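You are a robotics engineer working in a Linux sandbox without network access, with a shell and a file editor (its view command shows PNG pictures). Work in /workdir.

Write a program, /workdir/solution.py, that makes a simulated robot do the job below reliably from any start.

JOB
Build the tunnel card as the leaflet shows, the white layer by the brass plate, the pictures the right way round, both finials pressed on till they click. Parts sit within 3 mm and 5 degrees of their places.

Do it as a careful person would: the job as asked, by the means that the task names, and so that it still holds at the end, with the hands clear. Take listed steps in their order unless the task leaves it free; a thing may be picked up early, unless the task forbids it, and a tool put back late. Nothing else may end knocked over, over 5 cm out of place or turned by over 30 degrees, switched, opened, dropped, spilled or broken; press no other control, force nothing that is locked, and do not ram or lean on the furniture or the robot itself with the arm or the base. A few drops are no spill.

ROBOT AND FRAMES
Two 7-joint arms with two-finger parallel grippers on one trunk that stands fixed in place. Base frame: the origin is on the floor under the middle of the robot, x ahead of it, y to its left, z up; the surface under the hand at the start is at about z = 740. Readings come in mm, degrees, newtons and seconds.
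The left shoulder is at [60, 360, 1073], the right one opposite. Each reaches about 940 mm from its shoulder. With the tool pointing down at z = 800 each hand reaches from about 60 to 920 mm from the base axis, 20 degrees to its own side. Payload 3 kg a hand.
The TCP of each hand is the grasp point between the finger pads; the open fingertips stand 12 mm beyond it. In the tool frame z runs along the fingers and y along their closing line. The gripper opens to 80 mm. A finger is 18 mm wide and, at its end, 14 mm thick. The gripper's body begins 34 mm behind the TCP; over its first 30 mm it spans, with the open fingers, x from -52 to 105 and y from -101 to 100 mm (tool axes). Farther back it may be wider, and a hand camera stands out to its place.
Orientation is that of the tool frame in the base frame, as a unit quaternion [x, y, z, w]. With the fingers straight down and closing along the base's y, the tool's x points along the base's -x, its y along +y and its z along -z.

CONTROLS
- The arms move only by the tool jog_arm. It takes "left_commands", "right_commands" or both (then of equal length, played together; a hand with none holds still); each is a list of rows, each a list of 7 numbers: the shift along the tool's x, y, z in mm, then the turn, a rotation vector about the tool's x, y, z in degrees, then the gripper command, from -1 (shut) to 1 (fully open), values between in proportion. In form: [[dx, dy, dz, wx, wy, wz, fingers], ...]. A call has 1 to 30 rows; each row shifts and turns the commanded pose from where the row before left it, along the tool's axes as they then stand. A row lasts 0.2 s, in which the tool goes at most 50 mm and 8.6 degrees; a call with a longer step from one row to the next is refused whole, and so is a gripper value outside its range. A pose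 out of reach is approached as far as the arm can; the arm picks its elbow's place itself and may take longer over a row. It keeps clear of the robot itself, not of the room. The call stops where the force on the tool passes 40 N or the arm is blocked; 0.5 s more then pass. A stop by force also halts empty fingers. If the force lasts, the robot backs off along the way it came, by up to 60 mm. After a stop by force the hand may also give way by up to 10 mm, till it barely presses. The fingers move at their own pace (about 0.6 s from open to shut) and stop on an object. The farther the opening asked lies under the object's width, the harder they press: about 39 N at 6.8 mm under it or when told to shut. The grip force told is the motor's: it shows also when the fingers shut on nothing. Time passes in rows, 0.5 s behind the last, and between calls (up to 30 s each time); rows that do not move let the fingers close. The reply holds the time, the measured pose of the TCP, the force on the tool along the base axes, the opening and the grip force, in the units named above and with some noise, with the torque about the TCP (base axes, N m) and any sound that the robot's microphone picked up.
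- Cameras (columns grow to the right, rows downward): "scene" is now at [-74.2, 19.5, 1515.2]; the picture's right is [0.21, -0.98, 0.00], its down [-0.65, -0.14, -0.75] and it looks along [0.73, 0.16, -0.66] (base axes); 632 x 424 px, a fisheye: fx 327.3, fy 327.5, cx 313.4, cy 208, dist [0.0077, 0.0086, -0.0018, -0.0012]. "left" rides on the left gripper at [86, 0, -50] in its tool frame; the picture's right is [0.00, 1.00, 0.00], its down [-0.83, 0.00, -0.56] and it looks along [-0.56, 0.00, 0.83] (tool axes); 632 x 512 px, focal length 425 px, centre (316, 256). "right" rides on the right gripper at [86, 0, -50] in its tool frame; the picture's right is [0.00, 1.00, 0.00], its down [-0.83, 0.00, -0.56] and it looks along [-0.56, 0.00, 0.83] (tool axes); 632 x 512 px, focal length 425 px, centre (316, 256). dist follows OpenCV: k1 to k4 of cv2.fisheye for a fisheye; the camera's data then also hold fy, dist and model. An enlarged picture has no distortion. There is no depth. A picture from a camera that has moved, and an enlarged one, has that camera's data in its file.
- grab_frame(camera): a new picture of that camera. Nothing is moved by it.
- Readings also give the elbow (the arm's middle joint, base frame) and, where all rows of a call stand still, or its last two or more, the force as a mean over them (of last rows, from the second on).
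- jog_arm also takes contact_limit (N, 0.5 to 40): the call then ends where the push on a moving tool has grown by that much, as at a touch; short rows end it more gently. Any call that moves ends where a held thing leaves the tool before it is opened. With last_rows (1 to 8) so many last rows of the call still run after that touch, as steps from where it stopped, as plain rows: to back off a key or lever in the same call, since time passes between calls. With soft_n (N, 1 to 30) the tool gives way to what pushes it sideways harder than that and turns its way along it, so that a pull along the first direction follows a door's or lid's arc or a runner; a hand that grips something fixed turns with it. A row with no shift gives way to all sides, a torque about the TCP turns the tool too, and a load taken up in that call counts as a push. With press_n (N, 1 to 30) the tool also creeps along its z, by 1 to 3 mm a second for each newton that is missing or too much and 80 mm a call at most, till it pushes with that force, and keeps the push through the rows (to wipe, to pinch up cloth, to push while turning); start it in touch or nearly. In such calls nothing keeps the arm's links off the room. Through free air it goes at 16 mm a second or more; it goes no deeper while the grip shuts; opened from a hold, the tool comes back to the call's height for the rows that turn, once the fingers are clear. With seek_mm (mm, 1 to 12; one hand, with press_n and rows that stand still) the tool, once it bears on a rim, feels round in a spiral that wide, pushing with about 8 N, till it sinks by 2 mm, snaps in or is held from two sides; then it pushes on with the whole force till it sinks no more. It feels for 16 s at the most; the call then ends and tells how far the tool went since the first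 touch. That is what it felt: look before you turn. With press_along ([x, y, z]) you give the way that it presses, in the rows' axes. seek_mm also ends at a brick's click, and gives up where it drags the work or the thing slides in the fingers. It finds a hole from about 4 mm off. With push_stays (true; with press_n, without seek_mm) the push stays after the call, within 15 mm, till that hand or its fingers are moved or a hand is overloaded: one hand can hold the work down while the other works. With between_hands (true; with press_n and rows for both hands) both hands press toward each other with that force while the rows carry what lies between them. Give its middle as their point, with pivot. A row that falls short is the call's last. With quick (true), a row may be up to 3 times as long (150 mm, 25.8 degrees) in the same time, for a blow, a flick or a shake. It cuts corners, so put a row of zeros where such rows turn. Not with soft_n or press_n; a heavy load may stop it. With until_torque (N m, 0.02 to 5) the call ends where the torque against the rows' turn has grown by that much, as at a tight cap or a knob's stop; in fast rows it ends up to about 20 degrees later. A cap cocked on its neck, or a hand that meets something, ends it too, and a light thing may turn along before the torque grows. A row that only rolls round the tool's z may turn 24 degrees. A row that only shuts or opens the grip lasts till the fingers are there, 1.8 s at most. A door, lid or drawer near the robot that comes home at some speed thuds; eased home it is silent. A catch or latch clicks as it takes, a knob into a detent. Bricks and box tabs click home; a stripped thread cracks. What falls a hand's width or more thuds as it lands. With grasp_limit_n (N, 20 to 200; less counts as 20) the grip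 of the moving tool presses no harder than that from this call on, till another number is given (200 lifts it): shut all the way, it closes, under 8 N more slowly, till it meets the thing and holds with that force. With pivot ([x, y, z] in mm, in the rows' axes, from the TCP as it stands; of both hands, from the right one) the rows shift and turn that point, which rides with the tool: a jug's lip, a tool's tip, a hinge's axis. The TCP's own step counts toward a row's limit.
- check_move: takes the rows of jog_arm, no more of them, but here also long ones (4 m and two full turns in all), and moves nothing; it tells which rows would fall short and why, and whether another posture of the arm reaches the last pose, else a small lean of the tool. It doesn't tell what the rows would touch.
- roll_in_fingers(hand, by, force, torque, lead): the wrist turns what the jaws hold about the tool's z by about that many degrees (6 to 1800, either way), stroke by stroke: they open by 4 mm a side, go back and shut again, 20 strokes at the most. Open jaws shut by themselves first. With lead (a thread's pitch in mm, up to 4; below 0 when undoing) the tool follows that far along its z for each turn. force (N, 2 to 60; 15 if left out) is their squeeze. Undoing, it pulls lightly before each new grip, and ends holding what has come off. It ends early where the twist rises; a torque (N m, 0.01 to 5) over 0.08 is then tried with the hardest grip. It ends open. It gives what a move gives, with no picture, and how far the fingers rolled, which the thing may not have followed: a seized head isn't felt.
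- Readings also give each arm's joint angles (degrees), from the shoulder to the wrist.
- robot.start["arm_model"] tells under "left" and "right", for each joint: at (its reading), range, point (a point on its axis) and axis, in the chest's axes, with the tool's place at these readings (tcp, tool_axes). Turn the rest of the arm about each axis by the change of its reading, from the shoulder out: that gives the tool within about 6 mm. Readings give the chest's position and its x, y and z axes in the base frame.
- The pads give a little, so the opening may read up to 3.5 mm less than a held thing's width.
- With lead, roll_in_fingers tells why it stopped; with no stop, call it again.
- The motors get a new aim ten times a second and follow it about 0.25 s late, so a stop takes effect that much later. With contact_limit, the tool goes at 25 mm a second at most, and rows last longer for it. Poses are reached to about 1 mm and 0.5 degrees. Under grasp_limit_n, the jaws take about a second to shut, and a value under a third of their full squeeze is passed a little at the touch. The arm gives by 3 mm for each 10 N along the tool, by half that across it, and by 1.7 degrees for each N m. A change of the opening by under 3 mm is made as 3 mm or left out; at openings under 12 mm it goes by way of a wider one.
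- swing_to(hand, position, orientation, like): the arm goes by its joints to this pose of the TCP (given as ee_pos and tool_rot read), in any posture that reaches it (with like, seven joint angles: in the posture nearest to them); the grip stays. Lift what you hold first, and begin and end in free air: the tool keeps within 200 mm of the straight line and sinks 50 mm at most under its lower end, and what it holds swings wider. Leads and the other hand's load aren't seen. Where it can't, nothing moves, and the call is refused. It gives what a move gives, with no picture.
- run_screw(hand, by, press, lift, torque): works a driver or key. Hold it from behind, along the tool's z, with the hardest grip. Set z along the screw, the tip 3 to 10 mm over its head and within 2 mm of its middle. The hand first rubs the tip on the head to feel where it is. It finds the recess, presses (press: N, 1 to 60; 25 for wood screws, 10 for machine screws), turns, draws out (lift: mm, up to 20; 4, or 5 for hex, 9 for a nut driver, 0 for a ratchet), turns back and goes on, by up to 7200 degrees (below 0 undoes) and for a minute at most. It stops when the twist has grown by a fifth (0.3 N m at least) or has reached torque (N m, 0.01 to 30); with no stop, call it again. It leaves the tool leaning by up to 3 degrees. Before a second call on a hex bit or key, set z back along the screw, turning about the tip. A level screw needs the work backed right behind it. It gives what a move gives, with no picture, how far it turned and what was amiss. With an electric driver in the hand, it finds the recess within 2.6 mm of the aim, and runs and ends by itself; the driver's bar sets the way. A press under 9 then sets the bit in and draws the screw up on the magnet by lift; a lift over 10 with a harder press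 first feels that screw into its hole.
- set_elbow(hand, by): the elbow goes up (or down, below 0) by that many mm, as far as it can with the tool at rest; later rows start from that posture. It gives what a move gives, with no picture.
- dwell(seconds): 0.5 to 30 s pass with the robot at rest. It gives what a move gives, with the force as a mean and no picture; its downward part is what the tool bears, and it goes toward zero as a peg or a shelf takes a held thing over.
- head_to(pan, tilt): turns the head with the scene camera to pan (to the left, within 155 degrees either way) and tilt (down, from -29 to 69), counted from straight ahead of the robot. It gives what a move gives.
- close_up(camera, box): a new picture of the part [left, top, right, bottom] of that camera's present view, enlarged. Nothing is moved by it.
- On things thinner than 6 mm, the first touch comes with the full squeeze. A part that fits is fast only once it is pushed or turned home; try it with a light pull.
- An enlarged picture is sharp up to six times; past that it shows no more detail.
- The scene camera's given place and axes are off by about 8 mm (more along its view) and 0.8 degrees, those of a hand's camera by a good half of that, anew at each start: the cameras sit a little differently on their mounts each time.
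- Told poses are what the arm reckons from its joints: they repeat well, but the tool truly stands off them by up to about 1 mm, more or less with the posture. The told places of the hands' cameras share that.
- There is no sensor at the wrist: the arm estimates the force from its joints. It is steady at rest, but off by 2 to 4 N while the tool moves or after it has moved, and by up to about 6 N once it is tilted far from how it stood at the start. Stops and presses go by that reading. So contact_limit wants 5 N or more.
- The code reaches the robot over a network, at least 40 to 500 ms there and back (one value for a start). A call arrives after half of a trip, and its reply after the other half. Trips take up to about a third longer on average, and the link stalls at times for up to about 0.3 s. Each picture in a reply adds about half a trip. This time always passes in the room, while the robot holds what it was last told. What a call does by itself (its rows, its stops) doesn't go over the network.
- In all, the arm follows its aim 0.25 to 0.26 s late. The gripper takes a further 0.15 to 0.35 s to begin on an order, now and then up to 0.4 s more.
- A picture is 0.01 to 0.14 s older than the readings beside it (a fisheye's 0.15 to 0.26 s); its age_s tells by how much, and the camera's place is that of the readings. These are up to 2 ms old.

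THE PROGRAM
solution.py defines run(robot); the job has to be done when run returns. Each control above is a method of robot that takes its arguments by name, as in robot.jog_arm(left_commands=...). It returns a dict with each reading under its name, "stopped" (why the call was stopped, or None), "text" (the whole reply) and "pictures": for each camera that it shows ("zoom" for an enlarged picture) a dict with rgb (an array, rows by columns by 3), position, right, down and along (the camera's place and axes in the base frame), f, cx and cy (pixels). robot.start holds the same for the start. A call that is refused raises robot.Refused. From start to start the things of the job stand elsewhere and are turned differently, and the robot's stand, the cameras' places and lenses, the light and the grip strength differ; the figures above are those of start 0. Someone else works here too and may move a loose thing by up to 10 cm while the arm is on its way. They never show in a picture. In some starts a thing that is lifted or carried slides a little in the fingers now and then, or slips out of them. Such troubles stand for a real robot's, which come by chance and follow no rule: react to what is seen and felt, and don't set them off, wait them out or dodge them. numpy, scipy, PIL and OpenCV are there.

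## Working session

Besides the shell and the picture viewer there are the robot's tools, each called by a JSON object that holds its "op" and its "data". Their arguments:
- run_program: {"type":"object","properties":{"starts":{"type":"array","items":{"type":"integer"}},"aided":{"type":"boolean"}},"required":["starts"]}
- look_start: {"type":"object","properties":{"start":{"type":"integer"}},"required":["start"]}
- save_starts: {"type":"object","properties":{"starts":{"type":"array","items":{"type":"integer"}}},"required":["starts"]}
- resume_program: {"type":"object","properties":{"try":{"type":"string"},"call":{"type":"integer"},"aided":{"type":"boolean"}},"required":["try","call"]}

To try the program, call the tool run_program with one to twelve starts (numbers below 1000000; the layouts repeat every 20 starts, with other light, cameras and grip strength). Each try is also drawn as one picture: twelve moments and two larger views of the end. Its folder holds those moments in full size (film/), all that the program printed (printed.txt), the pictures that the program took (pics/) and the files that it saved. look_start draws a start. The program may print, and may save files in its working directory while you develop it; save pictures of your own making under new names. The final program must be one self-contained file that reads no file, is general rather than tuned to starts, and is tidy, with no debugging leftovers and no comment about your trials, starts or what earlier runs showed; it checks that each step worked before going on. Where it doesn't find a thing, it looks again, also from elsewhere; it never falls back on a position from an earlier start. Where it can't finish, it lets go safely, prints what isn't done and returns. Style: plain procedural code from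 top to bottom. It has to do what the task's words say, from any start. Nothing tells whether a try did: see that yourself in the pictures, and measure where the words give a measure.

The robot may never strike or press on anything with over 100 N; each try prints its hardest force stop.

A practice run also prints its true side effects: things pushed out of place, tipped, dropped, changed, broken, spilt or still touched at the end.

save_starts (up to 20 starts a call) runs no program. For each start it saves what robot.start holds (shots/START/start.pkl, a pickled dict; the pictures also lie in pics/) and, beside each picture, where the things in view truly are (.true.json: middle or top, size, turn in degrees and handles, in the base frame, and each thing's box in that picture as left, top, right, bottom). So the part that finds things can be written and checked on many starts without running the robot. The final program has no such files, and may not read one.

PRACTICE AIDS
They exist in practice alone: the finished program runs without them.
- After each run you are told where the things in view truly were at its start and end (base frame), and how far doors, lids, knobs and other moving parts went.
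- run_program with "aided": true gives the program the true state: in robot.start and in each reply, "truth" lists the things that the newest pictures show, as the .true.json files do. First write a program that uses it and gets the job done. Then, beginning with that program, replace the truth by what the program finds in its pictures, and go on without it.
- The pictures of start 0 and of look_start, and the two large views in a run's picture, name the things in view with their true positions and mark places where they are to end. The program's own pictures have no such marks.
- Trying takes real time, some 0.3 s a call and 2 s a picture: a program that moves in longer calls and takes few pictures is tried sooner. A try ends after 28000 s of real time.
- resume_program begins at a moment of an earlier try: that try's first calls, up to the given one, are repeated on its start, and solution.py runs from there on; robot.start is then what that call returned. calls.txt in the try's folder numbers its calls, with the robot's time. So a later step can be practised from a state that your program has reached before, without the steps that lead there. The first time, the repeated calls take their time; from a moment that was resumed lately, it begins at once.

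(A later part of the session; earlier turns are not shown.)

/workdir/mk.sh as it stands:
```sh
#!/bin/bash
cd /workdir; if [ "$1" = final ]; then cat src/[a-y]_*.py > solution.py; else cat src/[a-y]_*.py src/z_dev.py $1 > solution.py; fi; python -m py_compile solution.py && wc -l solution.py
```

```bash
cd /workdir; cat src/f_hold.py src/g_job.py
```

```text
# ---------------------------------------------------------------- taking a part and changing the grip on it

Pinch = collections.namedtuple('Pinch', 'grip thickness opening cost')  # grip: the tool's pose in the part's frame
X, Y, Z = np.eye(3)
MEETING = (490, 0, TABLE + 250)  # where the hands pass a part between them
PITCHES = range(-40, 31, 10)  # at which the fingertips still reach the table
SLANT_LIMIT = {'side': 36, 'layer': 24, 'bar': 24, 'finial': 15}  # of the tool, as it sets the part in


def jaws(point, along, closing, depth, thickness, room, cost=0, pitches=range(-60, 61, 15)):
    """Pinches of a point: the fingers come along one axis, pitched about their closing line, and reach depth past it."""
    for y, pitch in itertools.product((closing, -closing), pitches):
        pose = frame(point)
        pose[:3, :3] = np.column_stack([np.cross(y, along), y, along])
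        grip = pose @ frame(turn=(0, -pitch, 0)) @ frame((0, 0, depth - 12))
        yield Pinch(grip, thickness, thickness + room, cost + abs(pitch) / 6)


def pinches(name):
    """All the ways to take hold of the part."""
    ways, signs = [], (1, -1)
    if kind(name) == 'finial':
        for turn in np.radians(range(0, 180, 15)):
            ways += jaws((0, 0, -10), -Z, np.array((math.cos(turn), math.sin(turn), 0)), 2.5, 16, 12, 0, range(-180, 180, 10))
    elif kind(name) == 'bar':
        for x, depth in itertools.product((0, 20, -20, 38, -38), (5, 2.5)):
            ways += jaws((x, 0, -3), -Z, Y, depth, 20, 20, abs(x) / 10 + 5 - depth)
        for a, b in itertools.product(signs, signs):
            ways += [*jaws((66 * a, 30 * b, -3), -a * X, Z, 6, 6, 22), *jaws((64 * a, 37 * b, -3), -b * Y, Z, 6, 6, 22)]
            ways += jaws((64 * a, 32 * b, -3), -Z, X, 2.5, 18, 14)
    elif kind(name) == 'side':
        ways += [*jaws((0, 0, -6), -Z, X, 12, 11, 19, 0, range(-60, 61, 10)), *jaws((0, 0, -91), Z, X, 6, 10, 19)]
        for a, b in itertools.product(signs, signs):
            ways += [*jaws((0, 38 * a, -50 + 22 * b), -a * Y, X, 8, 11, 19), *jaws((0, 28 * a, -6), -Z, X, 8, 11, 19, 4)]
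            ways += jaws((0, 0, -99), a * X, Y, 4 + b, 60, 14, 1 - b, range(-45, 46, 15))
        for a in signs:
            ways += jaws((-2.5, 0, 11), a * X, Y, 2.5, 5, 12, 10, range(-45, 46, 15))
    else:
        for x in (0, 22, -22, 45, -45):
            ways += [*jaws((x, 0, -8), -Z, Y, 7, 3, 27, abs(x) / 6), *jaws((x, 0, -79), Z, Y, 6, 3, 20)]
            ways += jaws((x, 0, -5), -Z, Y, 5, 3, 11, abs(x) / 6 + 8)
        for a, z in itertools.product(signs, (-20, -42, -64)):
            ways += jaws((55 * a, 0, z), -a * X, Y, 6, 3, 16)
        for a, b, depth in itertools.product(signs, signs, (1.2, 8) if SKYLINES[name] else ()):
            for z in (-27, -37, -47):
                ways += jaws((55 * a, 0, z), b * Y, X, depth, 10, 11, (8 - depth) / 2)
            ways += jaws((36 * a, 0, -6.35), b * Y, Z, depth, 12.7, 11, (8 - depth) / 2, (0, 15, -15))
    return ways


def best_goal(hand, name, grip):
    """The goal that is easiest to reach with this grip, and its cost; 100 if the part can't be set in like this."""
    if norm(grip[:3, 3]) > 33 or slant(grip) > SLANT_LIMIT[kind(name)]:
        return None, 100

    def cost(goal):
        return max(strain(hand, goal @ grip), strain(hand, raised(goal @ grip, 110))) + backward(goal @ grip)

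    goal = min(goals(name), key=cost)
    return goal, min(cost(goal), 100)


def backward(pose):
    """A cost for a tool pose whose camera stands out toward the leaflet."""
    return max(0, pose[0, 0]) * max(0, pose[0, 3] - 700) / 30


def onward(hand, name, grip):
    """The cost of all that is left to do once the hand holds the part like this."""
    if kind(name) == 'finial':
        pitch = heading(-grip[2, [2, 0]])
        return min(best_goal(hand, name, grip)[1], 50 + max(0, pitch - PITCHES[-1], PITCHES[0] - pitch) / 3)
    in_the_way = apply(grip, corners(hand_boxes(20)))[:, 2].max() - 20
    return min(best_goal(hand, name, grip)[1], 45 + max(0, in_the_way) / 5)


def leaning(name, grip, lean):
    """The part's pose once the jaws have turned it by this much: a layer in its slot about its foot, else about the grip."""
    pose = S.pose[name]
    if kind(name) == 'layer' and tilt(pose) < 8:
        upright = frame(apply(pose, (0, 0, -84)), (0, 0, heading(pose[:2, 0])))
        return upright @ frame(turn=(lean / 4, 0, 0)) @ frame((0, 0, 84))
    return pose @ grip @ frame((0, 0, 7), (lean, 0, 0)) @ frame((0, 0, -7)) @ inv(grip)


def cheapest(options, extra):
    """Of options that begin with their cost, the best one when a dear-to-reckon extra cost is added."""
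    best, least = None, math.inf
    for option in sorted(options, key=lambda option: option[0])[:1500]:
        if option[0] < least and (cost := option[0] + extra(*option[1:])) < least:
            best, least = option[1:], cost
    if best is None:
        raise Setback('no way to hold the part was found')
    return best


def plan(name):
    """Chooses the hand, the pinch and the lean that suit both the part's present place and its goal."""
    pose, middle, options = S.pose[name], frame(centre(name)), []
    if kind(name) == 'finial':
        S.pose[name] = frame(pose[:3, 3], (0, 0, heading(pose[:2, 2]))) @ frame(turn=(0, tilt(pose), 0))
    if kind(name) == 'bar' and tilt(pose) > 90:
        S.pose[name] = pose @ middle @ frame(turn=(180, 0, 0)) @ inv(middle)
    for pinch in pinches(name):
        rest = {}
        for lean in (0, 12, -12, 20, -20, 28, -28) if pinch.thickness < 7 else (0,):
            at = leaning(name, pinch.grip, lean) @ pinch.grip
            if slant(at) > 70 or apply(at, corners(hand_boxes(pinch.opening)))[:, 2].min() < TABLE - 4:
                continue
            rest = rest or {hand: onward(hand, name, pinch.grip) + 3 * S.parked[hand] for hand in SIGN}
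            cost = pinch.cost + abs(lean) * 0.4 + max(0, slant(at) - 30) / 4 + backward(at)
            cost += 40 * sum(norm((at - tried)[:3, 3]) + 30 * norm((at - tried)[:3, 2]) < 20 for tried in S.tried)
            for hand in SIGN:
                effort = max(strain(hand, at), strain(hand, at @ frame((0, 0, -30))))
                options.append((cost + effort + rest[hand], hand, pinch, lean))

    def crowding(hand, pinch, lean):
        at, others = leaning(name, pinch.grip, lean) @ pinch.grip, solids(skip=[name])
        hits = clash(at, pinch.opening, others) + clash(at @ frame((0, 0, -30)), pinch.opening, others)
        hits += clash(at, pinch.opening, S.holders, -1) / 2 + clash(at, pinch.opening, [(S.pose[name], SHAPES[name]['boxes'])], 1)
        return 25 * math.sqrt(hits)

    return cheapest(options, crowding)


def gripping(hand):
    return max(0.5, S.thickness[hand] - 3.8) < width(hand) < S.thickness[hand] + 2


def check_grip(hand):
    if not gripping(hand):
        raise Setback(f'the {S.held[hand]} is no longer in the fingers')


def close_in(hand, name, pinch, part):
    """Goes the last way to the part at this pose and shuts the fingers on it; backs off if that fails."""
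    at, S.thickness[hand] = part @ pinch.grip, pinch.thickness
    if not follow(hand, [at @ frame((0, 0, -22))], 10) and feel_toward(hand, at, 5) < 4:
        if apply(at, (0, 0, 12))[2] < apply(part, extent(name))[:, 2].min() + 1:  # down to what it lies on
            feel_toward(hand, at @ frame((0, 0, 2.5)), 1)
        fingers(hand, 0)
        if gripping(hand):
            S.held[hand], S.hold[hand] = name, inv(tool(hand)) @ part
            return
        fingers(hand, pinch.opening)
    move(hand, [at @ frame((0, 0, -45))], 15)
    raise Setback(f'the fingers did not get hold of the {name}')


def take(name):
    hand, pinch, lean = plan(name)
    S.tried.append(leaning(name, pinch.grip, lean) @ pinch.grip)
    fingers(hand, pinch.opening)
    travel(hand, S.tried[-1] @ frame((0, 0, -40)))
    sigma = (1.5, 1.5, 1.5, 0, 0, 0) if kind(name) == 'finial' else (1.5, 1.5, 0.8, 0.7, 0.3, 0.7)
    if not measure([picture(hand, outline([name]))], [name], sigma, least=0.45):
        raise Setback(f'the {name} is not where it was')
    S.rested, part = S.pose[name], leaning(name, pinch.grip, lean)
    close_in(hand, name, pinch, part)
    move(hand, [frame(25 * (part[:3, 2] if tilt(part) < 8 else Z)) @ tool(hand)], 8)
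    check_grip(hand)
    S.tried.pop()
    S.sure = tilt(S.rested) < 8 or kind(name) == 'finial'


def study(hand, name):
    """Finds out how the part sits in the fingers, even if it has swung round in them."""
    poses = [down(MEETING, yaw) for yaw in range(0, 360, 30)]
    travel(hand, min(poses, key=lambda pose: strain(hand, pose) + norm(untwist(inv(pose) @ tool(hand))[3:]) / 30))
    views = [picture(hand), *look_round(OTHER[hand], [name], 400, 2)]
    check_grip(hand)
    pads, options = tool(hand) @ frame((0, 0, 7)), []
    for swing in range(-80, 81, 20):
        pose = pads @ frame(turn=(0, swing, 0)) @ inv(pads) @ S.pose[name]
        pose = fit(views, {name: pose}, (5, 1.5, 5, 3, 8, 3), pads)[0] @ pose
        options.append((np.mean(ratings(name, pose, views, 1)) - abs(swing) / 1000, pose))
    share, pose = max(options, key=lambda option: option[0])
    if share < 0.6:
        set_down(hand)
        raise Setback(f'the {name} was not made out in the fingers')
    if facing(name, pose, views) < -0.3:
        pose = pose @ frame(turn=(0, 0, 180))
    S.pose[name], S.hold[hand], S.sure = pose, inv(tool(hand)) @ pose, True


def hand_over(giver, name):
    """Passes the part to the other hand, in a grip that is nearer to the one needed."""
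    taker, held, options = OTHER[giver], inv(S.hold[giver]), []
    for pinch in pinches(name):
        apart = apply(held, WRIST) - apply(pinch.grip, WRIST)
        if norm(apart) < 270 or pinch.cost > 8:
            continue
        across = frame(turn=Rotation.align_vectors([SIGN[giver] * Y], [apart])[0].as_rotvec(degrees=True))
        cost = pinch.cost + onward(taker, name, pinch.grip) + 10 * S.rng.random() * min(S.setbacks, 2)
        for angle in range(0, 360, 20):
            part = frame(MEETING, (0, angle, 0)) @ across @ frame(-centre(name))
            slants = slant(part @ held), slant(part @ pinch.grip)
            if max(slants) < 100:
                options.append((cost + strain(giver, part @ held) + strain(taker, part @ pinch.grip) + sum(slants) / 10, pinch, part))

    def crowding(pinch, part):
        hits = clash(part @ pinch.grip, pinch.opening, [(part @ held, hand_boxes(S.thickness[giver]))], 12)
        return 40 * math.sqrt(hits + clash(part @ pinch.grip, pinch.opening, [(part, SHAPES[name]['boxes'])], 2))

    pinch, part = cheapest(options, crowding)
    travel(giver, part @ held)
    check_grip(giver)
    fingers(taker, pinch.opening)
    for back, sigma in ((120, (3, 3, 3, 2, 2, 2)), (40, (1.5, 1.5, 1.5, 1, 1, 1))):
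        cross_over(taker, S.pose[name] @ pinch.grip @ frame((0, 0, -back)))
        if not measure([picture(taker, outline([name]))], [name], sigma, tool(giver), least=0.5):
            raise Setback(f'the {name} has shifted in the fingers')
    close_in(taker, name, pinch, S.pose[name])
    S.held[giver] = None
    fingers(giver, S.thickness[giver] + 14)
    move(giver, [tool(giver) @ frame((0, 0, -120))], 20)


def set_down(hand):
    """Lays the held part on the bare table, as nearly upright (a finial) or flat as the hand can."""
    name, spot, options = S.held[hand], free_spot(), []
    for yaw, pitch in itertools.product(range(0, 360, 15), PITCHES):
        at = down(spot, yaw, pitch)
        points = apply(at @ S.hold[hand], extent(name))
        lowest = min(points[:, 2].min(), apply(at, corners(hand_boxes(width(hand) + 14)))[:, 2].min())
        at = raised(at, TABLE - lowest)
        awry = tilt(at @ S.hold[hand]) if kind(name) == 'finial' else np.ptp(points[:, 2])
        options.append((strain(hand, at) + awry / 2 + points[:, 2].min() - lowest + abs(pitch) / 20 + clash(at, 30, solids([name])), at))
    at = min(options, key=lambda option: option[0])[1]
    travel(hand, raised(at, 20))
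    feel_toward(hand, raised(at, -4), 2)
    S.held[hand] = None
    fingers(hand, width(hand) + 14)
    move(hand, [tool(hand) @ frame((0, 0, -45))], 10)


# ---------------------------------------------------------------- setting the parts in

DEPTH = {'side': 11, 'layer': 84, 'bar': 14, 'finial': 9}  # how far a part goes in
PATIENCE = 8  # setbacks in a row before the job is given up


def post_watcher(hand, name):
    """Brings the free hand's camera round to where it shows the held part's face and the card."""
    face = heading(S.pose[name][:, 0 if kind(name) == 'side' else 1])
    weight = 6 if kind(name) in ('side', 'layer') else 0
    cross_over(hand, viewpoint(hand, [name, name, 'plinth'], 370,
                               lambda yaw, elevation: weight * math.sin(math.radians(yaw - face)) ** 2 + elevation / 10))


def both_views(hand, name):
    """Views of the card and the part by both hands; the card's pose is corrected by the working hand's."""
    points = outline(S.built + [name])
    own = picture(hand, points)
    measure([own], S.built, (2, 2, 0.4, 0.1, 0.1, 1.5), least=0.6)
    return [own, anchored(picture(OTHER[hand], points))]


def watch(hand, name, doubt):
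    """Measures the card, and how the part sits in the fingers."""
    check_grip(hand)
    sigma = np.multiply((1, 0.3, 1, 0.3, 1.2, 0.3), doubt)
    if not measure(both_views(hand, name), [name], sigma, tool(hand), least=0.55):
        raise Setback(f'the {name} does not sit in the fingers as it should')
    S.hold[hand] = inv(tool(hand)) @ S.pose[name]


def press_till_click(hand):
    for force in (20, 30):
        if not S.clicked:
            jog(hand, np.zeros((12, 6)), press_n=force, press_along=(-tool(hand)[2, :3]).tolist())


def put(hand, name):
    """Sets the held part in its place, with the other hand's camera looking on."""
    depth, opening = DEPTH[kind(name)], S.thickness[hand] + 10
    on_card = inv(S.pose['plinth']) @ best_goal(hand, name, inv(S.hold[hand]))[0]
    on_card = frame((*S.rng.normal(size=2) * min(0.2 * S.setbacks, 0.6), 0)) @ on_card

    def aim(height):
        return raised(S.pose['plinth'] @ on_card, height) @ inv(S.hold[hand])

    travel(hand, aim(depth + 25))
    post_watcher(OTHER[hand], name)
    watch(hand, name, 4)
    move(hand, [aim(depth + 25), aim(depth + 5)], 8)
    for _ in range(3):
        watch(hand, name, 1.5)
        foot = (0, 0, -depth)
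        if norm((apply(S.pose[name], foot) - apply(aim(0) @ S.hold[hand], foot))[:2]) < 0.8:
            break
        move(hand, [aim(depth + 5)], 4)
    S.clicked, end = False, -1
    if kind(name) == 'layer':  # the fingers have to stay above the layers beside it
        end = 1.5 - apply(inv(S.hold[hand]), corners(hand_boxes(opening)[:2]))[:, 2].min()
    follow(hand, [aim(depth + 3), aim(end)], 4 if kind(name) == 'layer' else 2, contact_limit=7)
    if kind(name) == 'finial' and tool(hand)[2, 3] < aim(depth - 2.5)[2, 3]:
        press_till_click(hand)
    elif tool(hand)[2, 3] > aim(end + 3)[2, 3]:
        raise Setback(f'the {name} did not go in')
    watch(hand, name, 1.5)
    if misfit(name)[0] > 3.5 or misfit(name)[2] > 3:
        raise Setback(f'the {name} went in askew')
    fingers(hand, opening)
    S.held[hand] = None
    move(hand, [raised(tool(hand), 70)], 20)
    S.pose[name] = S.pose['plinth'] @ on_card
    if not measure(both_views(hand, name), [name], (1, 1, 4, 0.7, 1.5, 0.7), least=0.55) or not in_place(name):
        raise Setback(f'the {name} is not seen in its place')
    if kind(name) == 'finial' and not S.clicked:
        raise Setback(f'the {name} did not click')


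def press_home(name):
    """Pushes a part that stands proud down with the shut fingers."""
    top = apply(S.pose[name], (0, 0, 14 * (kind(name) == 'side')))
    options = [(hand, down(top + (0, 0, 13), yaw)) for hand in SIGN for yaw in range(-90, 91, 30)]
    hand, touch = min(options, key=lambda option: strain(*option) + S.parked[option[0]] + abs(option[1][1, 0]))
    fingers(hand, 0)
    travel(hand, raised(touch, 12))
    follow(hand, [raised(touch, -misfit(name)[1] - 2)], 2, contact_limit=9)
    if kind(name) == 'finial':
        S.clicked = False
        press_till_click(hand)
    move(hand, [raised(touch, 40)], 15)
    if not inspect(name) or not in_place(name):
        raise Setback(f'the {name} does not go home')


def build_in(name):
    """Brings one part into its place, from wherever it now is."""
    for _ in range(10):
        hand = next((hand for hand in SIGN if S.held[hand] == name), None)
        if not hand:
            locate(name)
            aside, up, angle = misfit(name)
            if in_place(name) and kind(name) != 'finial':
                return
            if aside < 3 and angle < 4 and up < 12 and S.setbacks < 3:
                return press_home(name)
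            take(name)
        elif not S.sure:
            study(hand, name)
        elif best_goal(hand, name, inv(S.hold[hand]))[1] < 60:
            return put(hand, name)
        elif kind(name) == 'finial':
            set_down(hand)
        else:
            hand_over(hand, name)
    raise Setback(f'the {name} could not be brought into the right grip')


def take_note_of_losses():
    """Opens a hand that has lost its part; that is looked for where it was taken from, then where it fell."""
    for hand, name in S.held.items():
        if name:
            jog(hand, np.zeros((2, 6)))
        if name and not gripping(hand):
            S.hints[name].append(S.pose[name])
            S.pose[name], S.held[hand] = S.rested, None
            fingers(hand, width(hand) + 14)


def run(robot):
    S.robot, S.reply, S.rng = robot, robot.start, np.random.default_rng(0)
    S.grip, S.mount_error = {hand: 1.0 for hand in SIGN}, {hand: np.eye(4) for hand in SIGN}
    S.parked, S.held = {hand: False for hand in SIGN}, {hand: None for hand in SIGN}
    S.hold, S.thickness, S.pose, S.table_colour, S.hints = {}, {}, {}, {}, collections.defaultdict(list)
    S.built, S.tried, S.clicked, S.setbacks = [], [], False, 0
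    work()


def work():
    troubled = False
    for _ in range(36):
        name = next((name for name in PLACES if name not in S.built), None)
        try:
            if S.setbacks:
                take_note_of_losses()
            if not S.built:
                take_stock()
            elif not name or (troubled and S.setbacks in (0, 2, 5)):
                audit()
                troubled = False
                if len(S.built) == len(PLACES):
                    break
                continue
            else:
                build_in(name)
                S.built.append(name)
                settle_card(S.pose['plinth'])
            S.setbacks, S.tried = 0, []
        except (Setback, S.robot.Refused) as trouble:
            print('Setback:', trouble)
            S.setbacks, S.sure, troubled = S.setbacks + 1, False, bool(S.built)
            if S.setbacks > PATIENCE:
                break
    for hand in [*SIGN] * 2:
        try:
            take_note_of_losses()
            if S.held[hand]:
                set_down(hand)
            park(hand)
        except (Setback, S.robot.Refused) as trouble:
            print('Setback:', trouble)
    print('Not done:', [name for name in PLACES if name not in S.built])
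```

```bash
cd /workdir; cat src/z_dev.py src/r5.py src/r6.py off.py show.py dr.py vw.py lg.sh sub.py
```

```text
# ======== development hooks
import pickle, time, traceback, sys, os
np.set_printoptions(precision=2, suppress=True, linewidth=200)
_print = print
def print(*a, **k):
    if 'file' in k: return _print(*a, **k)
    with open('log.txt', 'a') as f: _print(*a, file=f)
    if str(a[0]).startswith(('Setback', 'Not done')): _print(*[str(x)[:130] for x in a], 'c', D.calls)
D = types.SimpleNamespace(n=0, truth={}, last=[], t0=time.time(), calls=0, quiet=False)
class Spy:
    def __init__(s, r): s.r = r; s.start = r.start; s.Refused = r.Refused; s.note(r.start)
    def note(s, out):
        if out.get('truth') is not None:
            D.last = out['truth'] if isinstance(out['truth'], list) else out['truth'].get('things', [])
        for line in out.get('text', '').split('\n'):
            if 'heard' in line.lower(): print('    [heard]', line, 'c', D.calls)
        if out.get('stopped'): print('    [stopped]', out['stopped'][:150], 't', out.get('t'), 'c', D.calls)
    def __getattr__(s, k):
        f = getattr(s.r, k)
        def g(**kw):
            out = f(**kw); D.calls += 1; s.note(out); return out
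        return g
def truth_pose(t):
    n = t['name']; up = 10 if 'plinth' in n else 42.3 if 'side' in n else 42 if 'layer' in n else 3.5 if 'bar' in n else 7.8
    return frame(np.add(t['centre'], (0, 0, up)), (0, 0, t['yaw']))
def mine(t):
    n = t['name']
    return 'plinth' if 'plinth' in n else 'side' if 'grooved' in n else 'finial' if 'finial' in n else 'top bar' if n == 'top bar' else n.split()[0] + ' layer' if n.endswith(' layer') else None
def from_truth(): pass
_picture, _fit, _run, _jog = picture, fit, run, jog
def jog(hand, rows, **o):
    why = _jog(hand, rows, **o)
    print(hand, D.calls, len(rows), untwist(tool(hand)).round(1), np.round(S.reply[hand + '_joint angles']), round(arm_state(hand, tool(hand))[0]), np.array(S.reply[hand + '_contact_force']), width(hand), why, file=open('jog.txt', 'a'))
    return why
def picture(hand, points=None):
    v = _picture(hand, points); D.n += 1; v['n'] = D.n; v['truth'] = list(D.last)
    pickle.dump({**v, 'image': cv2.imencode('.jpg', np.clip(v['image'] + .5, 0, 255).astype(np.uint8)[:, :, ::-1], [cv2.IMWRITE_JPEG_QUALITY, 97, cv2.IMWRITE_JPEG_SAMPLING_FACTOR, cv2.IMWRITE_JPEG_SAMPLING_FACTOR_444])[1], 'poses': dict(S.pose), 'table_colour': dict(S.table_colour), 'built': list(S.built)}, open(f'v{D.n:03d}.pkl', 'wb'))
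    return v
def versus(name, pose, views):
    c = apply(pose, centre(name) + (0, 0, 0)); near = [t for v in views for t in v['truth'] if mine(t) and mine(t) in name]
    if not near: return ''
    t = min(near, key=lambda t: norm(c - t['centre']))
    return f"vs {(c - t['centre']).round(1)} tilt {tilt(pose):.0f}/{t['tilt']} yaw {heading(pose[:, 0]):.0f}/{t['yaw']:.0f}"
def fit(views, poses, sigma, about):
    motion, share = _fit(views, poses, sigma, about)
    if D.quiet: return motion, share
    new = {n: motion @ p for n, p in poses.items()}; first = list(poses)[0]; counts = []
    for view in views:
        im = cv2.imread(f"o{view['n']:03d}.jpg") if len(poses) == 1 and first != 'plinth' and first in S.held.values() and len(views) < 3 and os.path.exists(f"o{view['n']:03d}.jpg") else None
        if im is None: im = np.clip(view['image'], 0, 255).astype(np.uint8)[:, :, ::-1].copy()
        pieces = visible_pieces(view, new, solids(skip=poses)); counts.append(len(pieces))
        if len(pieces):
            pts, nn, w = nearest_edges(view, pieces, 3); uv = pixels(view, pieces).mean(1); ok = (w > 0) & (abs(((pts - uv) * nn).sum(1)) < 1.5)
            for p, o in zip(uv, ok): cv2.circle(im, (int(p[0]), int(p[1])), 2, (0, 255, 0) if o else (255, 0, 255), -1)
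        cv2.imwrite(f"o{view['n']:03d}.jpg", im)
    print(f"    v{[v['n'] for v in views]} {first}{'+' * (len(poses) - 1)} {share:.2f}/{counts} d", untwist(inv(about) @ motion @ about).round(1), versus(first, new[first], views))
    return motion, share
_candidates = candidates
def candidates(name, views, anyhow, hints=()):
    D.quiet = True; out = _candidates(name, views, anyhow, hints); D.quiet = False
    print('  cand', name, anyhow, [v['n'] for v in views], *[f'| {r:.2f} {versus(name, p, views)}' for p, r in out[:3]])
    return out
_ratings = ratings
def ratings(*a):
    q = D.quiet; D.quiet = True; out = _ratings(*a); D.quiet = q
    return out
def brief(x):
    if isinstance(x, np.ndarray) and x.shape == (4, 4): return str(untwist(x).round(1))
    if isinstance(x, (list, tuple)): return '(' + ' '.join(brief(y) for y in x[:6]) + ')'
    return f"v{x['n']}" if isinstance(x, dict) else f'{x:.2f}' if isinstance(x, float) else str(x)
def traced(n, before=True):
    f = globals()[n]
    def g(*a, **k):
        if before:
            print(' ', n, brief(a), 'c', D.calls, 't', S.reply['t'])
            if n in ('build_in', 'audit'): pickle.dump({k: v for k, v in vars(S).items() if k not in ('robot', 'reply')}, open(f's{D.calls:04d}.pkl', 'wb'))
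        out = f(*a, **k)
        if not before: print('   ', n, brief(a), '->', brief(out))
        return out
    globals()[n] = g
for n in ('build_in', 'audit', 'put', 'take', 'press_home', 'take_stock', 'survey', 'press_till_click', 'study', 'hand_over', 'set_down', 'drag_to_edge', 'turn_over'):
    if n in globals(): traced(n)
for n in ('plan', 'inspect', 'misfit', 'ratings'):
    if n in globals(): traced(n, False)
DROPS = {}
_jog2 = jog
def jog(hand, rows, **o):
    name = S.held[hand]
    if name in DROPS and not o and np.abs(rows).sum() > 1:
        DROPS[name] -= len(rows)
        if DROPS[name] < 0:
            k = len(rows) + DROPS.pop(name)
            if k > 26: _jog2(hand, rows[:k - 2]); rows = rows[k - 2:]; k = 2
            g = (width(hand) + 14) / 40 - 1
            S.reply = S.robot.jog_arm(**{hand + '_commands': [[*map(float, r), -1.0 if i < k else g] for i, r in enumerate([*rows[:k + 3], *np.zeros((1, 6))])]})
            _jog2(hand, np.zeros((5, 6))); print('    [test drop]', name, S.pose[name][:3, 3].round())
            return 'the held thing left the tool'
    return _jog2(hand, rows, **o)
def resumed(robot, state):
    vars(S).update(pickle.load(open(state, 'rb')))
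    robot.start = dict(robot.start); robot.start.setdefault('arm_model', pickle.load(open('/workdir/shots/0/start.pkl', 'rb'))['arm_model'])
    S.robot, S.reply = robot, robot.start; D.calls = int(state[-8:-4])
def run(robot):
    try: _run(Spy(robot))
    except Exception: traceback.print_exc(file=sys.stdout)
    _print('end t', S.reply['t'], 'real', round(time.time() - D.t0), 'calls', D.calls)
PATIENCE = 3
_work = work
def work():
    rng = np.random.default_rng(int(abs(sum(S.robot.start['right_ee_pos']) * 1000 + S.robot.start['pictures']['scene']['rgb'].sum())) % 2 ** 31)
    names = list(PLACES)
    for name in [*rng.choice(names[3:9], 3, replace=False), names[9], *names[10:]]:
        if rng.random() < 0.8: DROPS[str(name)] = int(rng.integers(6, 22))
    print('Setback plan', {k[:8]: v for k, v in DROPS.items()})
    for _ in range(4):
        _work()
        left = [n for n in PLACES if n not in S.built]
        if not left or kind(left[0]) in ('side', 'plinth', 'bar'): break
        S.skipped = getattr(S, 'skipped', []) + [left[0]]; del PLACES[left[0]]; S.setbacks = 0; S.tried = []
    print('Not done: skipped', getattr(S, 'skipped', []))
_print0 = print
def print(*a, **k):
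    if 'file' not in k and str(a[0]).startswith('Setback') and 'plan' not in str(a[0]):
        with open('log.txt', 'a') as f: _print(*a, 'c', D.calls, file=f)
    else: _print0(*a, **k)
def _run(robot):
    resumed(robot, '/workdir/runs/018_start107/s0092.pkl')
    S.parked = {'left': False, 'right': False}; S.grip = {'left': 0., 'right': 0.}
    park('left'); park('right')
    r = robot.head_to(pan=0, tilt=69); cv2.imwrite('h0.png', robot.grab_frame(camera='scene')['pictures']['scene']['rgb'][:, :, ::-1])
    S.reply = r
    cross_over('left', eye_pose((300, 150, TABLE), 380, -110, 60)); picture('left')
    cross_over('left', eye_pose((280, 150, TABLE), 380, -20, 80)); picture('left')
    cross_over('left', down((380, 300, TABLE + 250)))
    for y, psi, lean, cam in itertools.product((0, 150), (0, 30, 55), (0, 20), (1, -1)):
        z = np.array((math.cos(math.radians(psi)) * math.cos(math.radians(lean)), -math.sin(math.radians(psi)) * math.cos(math.radians(lean)), -math.sin(math.radians(lean))))
        x = np.cross(z, Z); x = cam * x / norm(x)
        at = frame((270, y, 741)); at[:3, :3] = np.column_stack([x, np.cross(z, x), z])
        d = untwist(inv(tool('left')) @ raised(at, 200))
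        out = robot.check_move(left_commands=[[*d, 0.], [*(at[2, :3] * -200), 0, 0, 0, 0.]])
        print(y, psi, lean, cam, np.round(arm_state('left', at)), round(strain('left', at)), out['text'][:260].replace('\n', ' '))
import pickle,importlib,sys,numpy as np,cv2
import solution as s
from solution import *
np.set_printoptions(precision=2,suppress=True,linewidth=200)
def V(run,n):
    import glob
    v=pickle.load(open(glob.glob(f'/workdir/runs/{run:03d}_*/v{n:03d}.pkl')[0],'rb'));v['image']=v['image'].astype(np.float32);S.pose=dict(v['poses']);return v
def overlay(v,poses):
    im=np.clip(v['image'],0,255).astype(np.uint8)[:,:,::-1].copy();pieces=visible_pieces(v,poses,solids(skip=poses))
    if len(pieces):
        pts,nn,w=nearest_edges(v,pieces,3);uv=pixels(v,pieces).mean(1);ok=(w>0)&(abs(((pts-uv)*nn).sum(1))<1.5)
        for p,o in zip(uv,ok): cv2.circle(im,(int(p[0]),int(p[1])),2,(0,255,0) if o else (255,0,255),-1)
    return im
import glob,time
def load(d,n):
    v=pickle.load(open(f'{d}/v{n:03d}.pkl','rb'))
    if v['image'].ndim<3:v['image']=cv2.imdecode(v['image'],1)[:,:,::-1].copy()
    v['image']=v['image'].astype(np.float32);v.setdefault('size',np.array(v['image'].shape[1::-1]));v.setdefault('hands',[v.get('fingers')]);return v
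def calibrated(d,ns):
    cal={}
    for n in range(13,40):
        try:v=load(d,n)
        except: break
        cal[v['hand']]=inv(v['told'])@v['eye']
    vs=[load(d,n) for n in ns]
    for v in vs:v['eye']=v['told']@cal[v['hand']]
    return vs
exec(open('/workdir/src/z_dev.py').read().split('def truth_pose')[1].split('def from_truth')[0].join(['def truth_pose','']))
def truths(ts):
    P={}
    for t in ts:
        n=mine(t)
        if n in('side','finial'):n=('second ' if 'first '+n in P else 'first ')+n
        if n:P[n]=truth_pose(t)
    return P
def surveyed(k):
    d=glob.glob(f'/workdir/runs/01[23]_start{k}')[0];cal,pl,ts=pickle.load(open(d+'/cal.pkl','rb'))
    vs=[load(d,n) for n in range(1,17)]
    for v in vs:v['eye']=v['told']@cal[v['hand']]
    return vs,truths(ts),pl
KS=[k for k in range(20,40) if k!=30]
S.rng=np.random.default_rng(0)
import sys,pickle,cv2,numpy as np,glob
# show.py cols scale run:n run:n ...
cols=int(sys.argv[1]);sc=float(sys.argv[2]);ims=[]
for a in sys.argv[3:]:
    r,ns=a.split(':')
    for n in ns.split(','):
        d=glob.glob(f'runs/{r}')[0];o=glob.glob(f'{d}/o{int(n):03d}.jpg')
        im=cv2.imread(o[0]) if o else (lambda i: cv2.imdecode(i,1) if i.ndim<3 else i[:,:,::-1])(pickle.load(open(f'{d}/v{int(n):03d}.pkl','rb'))['image'])
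        im=cv2.resize(im[::-1,::-1].copy(),(int(632*sc),int(512*sc)),interpolation=cv2.INTER_AREA);cv2.putText(im,f'{r} {n}',(4,16),0,0.5,(0,255,255),1);ims.append(im)
while len(ims)%cols: ims.append(0*ims[0])
cv2.imwrite('v/m.png',np.vstack([np.hstack(ims[i:i+cols]) for i in range(0,len(ims),cols)]))
import sys,re,glob
for d in sorted(glob.glob('/workdir/runs/'+sys.argv[1])):
    print('==',d[-12:]); line=''; last=None
    for l in open(d+'/log.txt'):
        l=l.strip(); m=re.match(r'build_in \((.*?)\) c (\d+)',l)
        if m and m.group(1)!=last:
            if re.search('DROP|!',line): print(line)
            last=m.group(1); line=f'{last} c{m.group(2)}:'
        if 'test drop' in l: line+=' DROP'
        elif l.startswith('Setback') and 'plan' not in l:
            t=re.sub(r'the |Setback: |'+str(last),'',l); t=re.sub(r'stopped in row.*?: |; commanded.*one','',t); line+=' !['+re.sub(r'\s+',' ',t).strip()[:46]+']'
        elif re.match(r'(survey|study|hand_over|set_down|press_home|drag|prise|tip_up|rake)',l): line+=' '+l.split()[0]
        elif l.startswith('inspect'): line+=' i'+l[-4:].replace('True','+').replace('alse','-')
        elif l.startswith('take '): line+=' take'
        elif l.startswith('put '): line+=' put'
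    if re.search('DROP|!',line): print(line)
# vw.py run call_from call_to : view numbers + key lines
import sys,re,glob
def lines(run,a,b):
    c=0
    for l in open(glob.glob('/workdir/runs/'+run)[0]+'/log.txt'):
        m=re.search(r' c (\d+)',l)
        if m:c=int(m.group(1))
        if a<=c<=b: yield l.rstrip()
if __name__=='__main__':
  for arg in sys.argv[1:]:
    run,a,b=arg.split(':'); print('==',run); best={}; out=[]
    for l in lines(run,int(a),int(b)):
        l=re.sub(r'\s+',' ',l).replace('[ ','[').replace(' ]',']').strip()
        m=re.match(r'(v\[.*?\]) (\w+ \w+) (\d\.\d\d)/\S+.*? d \[.*?\] (.*)',l)
        if m:
            k=m.group(1)+m.group(2); s=f'{m.group(1)} {m.group(2)[:3]} {m.group(3)} {m.group(4)}'
            if k not in best: best[k]=(len(out),m.group(3)); out.append(s)
            elif m.group(3)>best[k][1]: out[best[k][0]]=s; best[k]=(best[k][0],m.group(3))
        elif l.startswith('cand'): out.append(re.sub(r'cand \w+ \w+ (\w)\w+ \[(\d+).*?\]',r'cand \1 \2',l)[:170])
        elif l.startswith('plan'): out.append(l.split('->')[1])
        elif l.startswith('[stopped]'): out.append(l[10:60].replace('the force on the tool','F'))
        elif l.startswith('inspect'): out[-1]+=' '+l[-5:]
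        elif re.match(r'take |put |study|hand_over|set_down|press_home|drag|prise|Setback|\[test|rake',l): out.append(l.split(' t ')[0][:70])
    print('\n'.join(out))
#!/bin/bash
# short log: lg.sh run
python - "$@" <<'P'
import sys,re,glob
for d in sorted(glob.glob('/workdir/runs/'+sys.argv[1])):
    L=open(d+'/log.txt').read().split('\n')
    if len(sys.argv)>2:
        a=int(sys.argv[2]);b=int(sys.argv[3]) if len(sys.argv)>3 else 1e9;c=0;M=[]
        for l in L:
            m=re.search(r' c (\d+)',l)
            if m:c=int(m.group(1))
            if a<=c<=b:M.append(l)
        L=M
    out=[]
    for l in L:
        if 'misfit' in l and out and out[-1]==l: continue
        m=re.match(r'\s+(v\[.*?\] .*?) (\d\.\d\d)/',l);p=out and re.match(r'\s+(v\[.*?\] .*?) (\d\.\d\d)/',out[-1])
        if m and p and m.group(1)==p.group(1):
            if m.group(2)>p.group(2): out[-1]=l
            continue
        if 'ratings' in l: l=re.sub(r'\(.*?\) \S+\) ','',l)
        if m and 'plinth' in l and float(m.group(2))>0.7: continue
        out.append(l)
    print('==',d[-12:])
    for l in out: print(re.sub(r'\s+',' ',l).replace('[ ','[').replace(' ]',']').replace('the force on the tool changed by as much as was asked','force').split('; the commanded')[0][:190])
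P
def sub(p,*pairs):
    p='/workdir/src/'+p;s=open(p).read()
    for a,b in pairs:
        assert a in s,a
        s=s.replace(a,b)
    open(p,'w').write(s)
def between(p,a,b,new):
    p='/workdir/src/'+p;s=open(p).read();i=s.index(a);j=s.index(b,i+1) if b else len(s)
    open(p,'w').write(s[:i]+new+s[j:])
```

```bash
cd /workdir; ./mk.sh final; cp -r src bak/src_0015; cp solution.py bak/solution_0015.py
```

```text
1415 solution.py
```

{"op": "run_program", "data": {"starts": [200], "aided": false}}

```text
start 200: the program ran to its end; ended at 732 s after 341 calls; force stops 0; side effects: none; picture: runs/022_start200/film.png
truly, at the start (base frame, mm): tunnel card plinth middle [680.0, 22.0, 750.0], turned -28.0 degrees; yellow sky layer middle [668.0, 206.0, 791.0], turned -88.0 degrees; purple cliff layer middle [794.0, 212.0, 791.0], turned -88.0 degrees; red boat layer middle [584.0, 203.0, 791.0], turned -88.0 degrees; blue wave layer middle [710.0, 208.0, 791.0], turned -88.0 degrees; green dune layer middle [628.0, 205.0, 791.0], turned -88.0 degrees; white window layer middle [750.0, 210.0, 791.0], turned -88.0 degrees; grooved side middle [821.0, -132.0, 806.0], turned -81.0 degrees; grooved side middle [833.0, -211.0, 806.0], turned -81.0 degrees; top bar middle [683.0, -194.0, 760.0], turned -81.0 degrees; blue finial middle [736.0, -162.0, 756.0], turned -81.0 degrees; blue finial middle [766.0, -191.0, 756.0], turned 79.0 degrees; layer stand middle [689.0, 207.0, 751.0], turned -88.0 degrees; frame rest middle [760.0, -182.0, 750.0], turned -81.0 degrees; number five card middle [658.0, -353.0, 762.0], turned -90.0 degrees; number eight card middle [744.0, -353.0, 762.0], turned -90.0 degrees
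truly, at the end (base frame, mm): tunnel card plinth middle [680.0, 23.0, 750.0], turned -28.0 degrees; yellow sky layer middle [697.0, 53.0, 802.0], turned -28.0 degrees; purple cliff layer middle [690.0, 41.0, 802.0], turned -28.0 degrees; red boat layer middle [684.0, 29.0, 802.0], turned -28.0 degrees; blue wave layer middle [677.0, 16.0, 802.0], turned -28.0 degrees; green dune layer middle [671.0, 4.0, 802.0], turned -28.0 degrees; white window layer middle [664.0, -8.0, 802.0], turned -28.0 degrees; grooved side middle [626.0, 51.0, 805.0], turned -28.0 degrees; grooved side middle [735.0, -6.0, 805.0], turned 152.0 degrees; top bar middle [680.0, 23.0, 851.0], turned -27.0 degrees; blue finial middle [738.0, -7.0, 862.0], turned -90.0 degrees; blue finial middle [623.0, 52.0, 862.0], turned -74.0 degrees; number nine card middle [658.0, -465.0, 762.0], turned -90.0 degrees; number five card middle [658.0, -353.0, 762.0], turned -90.0 degrees; number three card middle [744.0, -465.0, 762.0], turned -90.0 degrees; card rest middle [750.0, -409.0, 748.0], turned -90.0 degrees
Not done: []
```

```bash
cd /workdir; python dr.py '021*'; echo; awk '$2>=138 && $2<=176' runs/021_start111/jog.txt | sed 's/  */ /g' | cut -c1-170 | head -50
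```

```text
== 021_start108
yellow layer c90: i+ take put DROP ![left arm stopped: held thing left tool c 105] i- survey i+ take study hand_over put
red layer c210: i+ take put DROP ![left arm stopped: held thing left tool c 228] i- survey i- i+
blue layer c269: i+ take put DROP ![left arm stopped: held thing left tool c 282] i- survey i- i+ take study hand_over put
first finial c442: i+ take put DROP ![left arm stopped: held thing left tool c 458] i- survey i+ take ![left arm stopped: force on tool passed its lim] i- survey i- i- i- ![was not found c 533] survey i+ take set_down i- survey i- i- i- i- ![was not found c 609]
second finial c611: i+ take put DROP ![right arm stopped: held thing left tool c 624] i- survey i+ take put
== 021_start109
second side c63: i+ take put ![did not go in c 84] study put
purple layer c139: i+ take put DROP ![left arm stopped: held thing left tool c 153] i- survey i+ take study hand_over put
white layer c308: i+ take put DROP ![left arm stopped: held thing left tool c 322] i- survey i- i+ take ![fingers did not get hold of c 363] i- survey i- i- i+ take ![fingers did not get hold of c 415] i- survey i+ take ![fingers did not get hold of c 451]
first finial c478: i+ take put DROP ![left arm stopped: held thing left tool c 492] i- survey i- i- i- ![was not found c 533] survey i- i- i- i- ![was not found c 576] survey i- i- ![was not found c 605]
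second finial c606: i+ take ![is not where it was c 613] i- survey i+ take put DROP ![right arm stopped: held thing left tool c 654] i- survey i+ press_home i+
== 021_start110
red layer c146: i+ take put DROP ![left arm stopped: held thing left tool c 160] i- survey i+ take ![fingers did not get hold of c 197] i+ take ![fingers did not get hold of c 219] i+ take ![fingers did not get hold of c 232]
blue layer c233: i+ take put ![did not go in c 258] study put ![did not go in c 276] study put ![did not go in c 304] study put ![did not go in c 322] set_down
green layer c329: i+ take put ![did not go in c 348] study put ![card does not look as it should c 361] ![card does not look as it should c 369] study put ![card does not look as it should c 382] set_down
white layer c389: i+ take put ![card does not look as it should c 404] study put ![card does not look as it should c 417] ![card does not look as it should c 425] study put ![did not go in c 443] set_down
== 021_start111
yellow layer c92: i+ take put DROP ![left arm stopped: held thing left tool c 107] i- survey i+ take ![fingers did not get hold of c 146] i+ take ![fingers did not get hold of c 164] i+ take ![fingers did not get hold of c 176]
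green layer c263: i+ take ![fingers did not get hold of c 276] i+ take ![fingers did not get hold of c 288] i+ take ![fingers did not get hold of c 306] i+ take ![fingers did not get hold of c 318]
white layer c319: i+ take put DROP ![left arm stopped: held thing left tool c 332] i- survey i- i- i- i- ![was not found c 373] survey i+ take ![fingers did not get hold of c 411] i- survey i- i- i- i+ take ![is not where it was c 456]
top bar c457: i+ take put DROP ![right arm stopped: held thing left tool c 471] i- survey i- i- ![was not found c 509] ![card does not look as it should c 516] survey i- i- i- ![was not found c 547]
== 021_start112
yellow layer c93: i+ take put DROP ![left arm stopped: held thing left tool c 108] i- survey i+ take study put
blue layer c228: i+ take put DROP ![left arm stopped: held thing left tool c 242] i- survey i+ take study hand_over hand_over put
white layer c360: i- survey i+ take ![fingers did not get hold of c 396] i- survey i- i- i- i+ take ![fingers did not get hold of c 444] i+ take ![fingers did not get hold of c 460] i+ take ![fingers did not get hold of c 471]
top bar c473: i+ take put DROP ![right arm stopped: held thing left tool c 487] i+ take put
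first finial c522: i+ take ![fingers did not get hold of c 532] i+ take ![fingers did not get hold of c 542] i- survey i+ take ![fingers did not get hold of c 582] i+ take ![fingers did not get hold of c 592]
second finial c594: i+ take put DROP ![right arm stopped: held thing left tool c 607] i- survey i+ take put
== 021_start113
yellow layer c89: i+ take put DROP ![left arm stopped: held thing left tool c 104] i- survey i+ take study put
purple layer c169: i+ take put DROP ![left arm stopped: held thing left tool c 182] i- survey i- i- ![was not found c 217] survey i- i- i- i- ![was not found c 259] survey i- i- i- ![was not found c 291]
green layer c343: i+ take put DROP ![left arm stopped: held thing left tool c 357] i- survey i+ take ![fingers did not get hold of c 395] i+ take ![fingers did not get hold of c 414] i- survey i- ![was not found c 443]
white layer c445: i+ take put ![did not go in c 464] study put ![did not go in c 482] study put ![did not go in c 508] study put ![did not go in c 529] set_down
top bar c536: i+ take put DROP ![right arm stopped: held thing left tool c 550] i- survey i+ take put ![did not go in c 596] study put ![did not go in c 621] study put ![did not go in c 639] set_down
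== 021_start114
green layer c198: i+ take put DROP ![left arm stopped: held thing left tool c 212] i- survey i+ take study hand_over hand_over put
first finial c356: i+ take put DROP ![right arm stopped: held thing left tool c 370] i- survey i+ take ![fingers did not get hold of c 407] i+ take ![fingers did not get hold of c 423] i+ take ![fingers did not get hold of c 435]
== 021_start115
yellow layer c90: i+ take put DROP ![left arm stopped: held thing left tool c 104] i- survey i+ take ![fingers did not get hold of c 143] i+ take ![fingers did not get hold of c 161] i+ take ![fingers did not get hold of c 173]
blue layer c226: i+ take ![fingers did not get hold of c 239] i+ take ![is not where it was c 246] i+ take ![fingers did not get hold of c 264] i+ take hand_over put
green layer c309: i+ take put DROP ![left arm stopped: held thing left tool c 322] i- survey i+ take study put
white layer c390: i+ take put DROP ![left arm stopped: held thing left tool c 403] i- survey i+ take ![fingers did not get hold of c 438] i+ take ![fingers did not get hold of c 456] i+ take ![fingers did not get hold of c 466]
top bar c467: i+ take put DROP ![right arm stopped: held thing left tool c 481] i- survey i+ take study put
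second finial c575: i+ take put DROP ![right arm stopped: held thing left tool c 591] i+ take set_down i+ take set_down i+ take put

left 139 4 [ 582.8 196.4 952.7 -112.9 138. 1.8] [ 15. 9. 2. 126. -3. 45. 99.] 251 [-1. -0.7 -0.1] 29.6 None
left 140 24 [ 580. 242.4 869.6 -106.1 -135.7 -17.3] [ 4. 18. 12. 128. -27. 40. -40.] 267 [0.2 1.3 2. ] 29.6 None
left 142 3 [ 578.5 247.2 852.1 -106.4 -135.1 -17.8] [ 4. 19. 11. 129. -29. 38. -38.] 269 [0.6 0.4 0.4] 29.6 None
left 143 6 [ 580.6 252.5 831.7 -106.4 -135.1 -17.8] [ 4. 22. 9. 128. -31. 35. -37.] 268 [0.1 0.7 1.3] 29.6 None
left 144 4 [ 581.3 252.5 833.8 -106.2 -135.2 -18.4] [ 4. 22. 9. 128. -31. 35. -37.] 268 [-1. 1.4 4.8] 10.5 None
left 145 4 [ 581.4 252.4 833.9 -105.8 -135.4 -18.7] [ 4. 22. 9. 128. -31. 36. -37.] 268 [-0.2 0.6 0. ] 30.3 None
left 146 4 [ 578.2 242.3 872.8 -106.2 -135.5 -17. ] [ 3. 17. 12. 129. -26. 40. -40.] 268 [-0.2 -0.6 0.2] 30.3 None
left 147 15 [ 433.2 37.8 1007.7 -19.6 177.1 0.5] [ 16. -6. 25. 135. 1. 49. 53.] 294 [ 0.1 -0.7 0.7] 30.3 None
left 149 20 [ 562.6 156.1 1006.8 144. 105.8 -2.5] [ 10. 3. 12. 125. 2. 52. -87.] 244 [ 0.4 -0.8 0.2] 30.3 None
left 151 11 [ 463.7 133.7 1007. 71.8 162.9 -0.9] [ 12. -11. 17. 141. 5. 48. -22.] 326 [ 1. -0.7 2.5] 30.3 None
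left 153 12 [510.8 225.3 938.3 -27.1 164.1 3.4] [ -4. -4. 21. 149. -16. 24. 50.] 371 [-0.4 -1.5 -0.2] 30.3 None
left 155 20 [607.9 314. 952.2 138. 113.7 -2.7] [ -8. 10. 12. 125. -0. 46. -97.] 248 [-1. 0. 0.1] 30.3 None
left 157 4 [607.9 314. 952.3 138. 113.7 -2.7] [ -8. 10. 12. 125. -0. 46. -97.] 247 [-1. 0.1 0. ] 30.3 None
left 158 30 [ 573.4 273.6 872.2 -133.6 115.7 -3.5] [ 16. 13. -6. 136. -0. 27. 109.] 299 [ 0.6 -0.3 1.3] 30.3 None
left 160 3 [ 576.5 274.2 853.5 -133.6 115.7 -3.5] [ 16. 16. -6. 135. 0. 25. 108.] 296 [-0.8 -0.5 1.2] 30.3 None
left 161 6 [ 577.7 273.6 831.2 -133.8 116.4 -3.7] [ 15. 20. -5. 135. 2. 22. 107.] 292 [ 0.3 -0.6 -0.5] 30.3 None
left 162 4 [ 578.3 273.6 832.6 -133.4 116.1 -4.1] [ 15. 20. -5. 135. 1. 22. 107.] 293 [ 3.1 -0.5 3.2] 10.5 None
left 163 4 [ 577.4 273.2 831.7 -133.8 116.4 -3.9] [ 15. 20. -5. 135. 2. 22. 106.] 293 [ 1.5 -1.3 -0.8] 29.6 None
left 164 5 [ 575.1 274.6 876.4 -133.5 116.2 -3.4] [ 16. 13. -6. 136. 0. 28. 108.] 297 [-1.2 -0.7 0.8] 29.6 None
left 165 28 [592.9 313.7 953.3 122. 130.3 -2. ] [ -4. 7. 9. 129. 1. 44. -83.] 265 [ 0.5 -1. 1.4] 29.6 None
left 167 28 [ 599.9 228.3 962.9 126.5 -117.8 10.9] [ 11. 8. 1. 126. 14. 44. 96.] 252 [ 0.3 -1.1 0.3] 29.6 None
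left 169 4 [ 599.9 228.3 962.9 126.5 -117.8 10.9] [ 11. 8. 1. 126. 14. 44. 96.] 252 [ 0.6 -1.3 0.2] 29.6 None
left 170 26 [ 580.1 220. 868.7 -104.1 -137.3 -17.7] [ 6. 18. 12. 127. -27. 41. -36.] 259 [ 0. -0.2 -0.3] 29.6 None
left 172 3 [ 577.9 222.1 851.5 -104.1 -137.9 -19.5] [ 6. 20. 11. 128. -30. 38. -33.] 265 [0.5 0.1 2.4] 29.6 None
left 173 6 [ 580.3 228.8 829.7 -104.5 -138.4 -19.9] [ 5. 23. 11. 128. -34. 35. -30.] 267 [ 0.5 -0.3 1.8] 29.6 None
left 174 4 [ 581.2 228.3 831.2 -105.8 -137.8 -20.5] [ 5. 23. 11. 128. -34. 34. -31.] 268 [-0.5 0.7 4.3] 11.6 None
left 175 4 [ 580.1 228.9 829.9 -104.7 -138.3 -19.9] [ 5. 23. 11. 128. -34. 35. -30.] 267 [ 0.1 -0.8 -0.3] 29.6 None
left 176 5 [ 577.3 216.8 873.6 -104.5 -137.8 -20.4] [ 5. 17. 13. 128. -30. 40. -33.] 266 [-0.6 -0.1 0.5] 29.6 None
```

```bash
cd /workdir; python vw.py 021_start111:120:176
```

```text
== 021_start111
take (yellow layer) c 138
 (left ([1.3 0. -3.2 -0. -165. -0.] 3 30 2.50) 28)
v[54] yel 0.93 vs [-0.7 0.3 0.3] tilt 32/32 yaw -84/-84
Setback: the fingers did not get hold of the yellow layer c 146
v[55, 56, 57] sec 0.97 vs [-1.1 0.4 0.5] tilt 0/0 yaw -100/-100
v[55, 56, 57] fir 0.96 vs [0.1 -0.6 0.5] tilt 0/0 yaw 80/79
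v[58, 59] yel 0.77 vs [-0.1 0.1 0.6] tilt 32/32 yaw -82/-82  True
take (yellow layer) c 156
 (left ([-22. 0. -3. 180. 0. 0.] 3 30 3.67) -28)
v[60] yel 0.95 vs [0.8 -0.1 0.5] tilt 32/32 yaw -82/-82
Setback: the fingers did not get hold of the yellow layer c 164
v[61, 62] yel 0.79 vs [-0.8 -0.2 -0.3] tilt 32/33 yaw -82/-82  True
take (yellow layer) c 168
 (left ([23.3 0. -3.2 -0. -165. -0.] 3 30 6.17) 28)
v[63] yel 0.80 vs [-2.1 -1.4 -0.3] tilt 34/33 yaw -82/-82
Setback: the fingers did not get hold of the yellow layer c 176
```

```bash
cd /workdir; python show.py 3 0.75 021_start111:52,53,54,58,59,60
```

```text
(no output)
```

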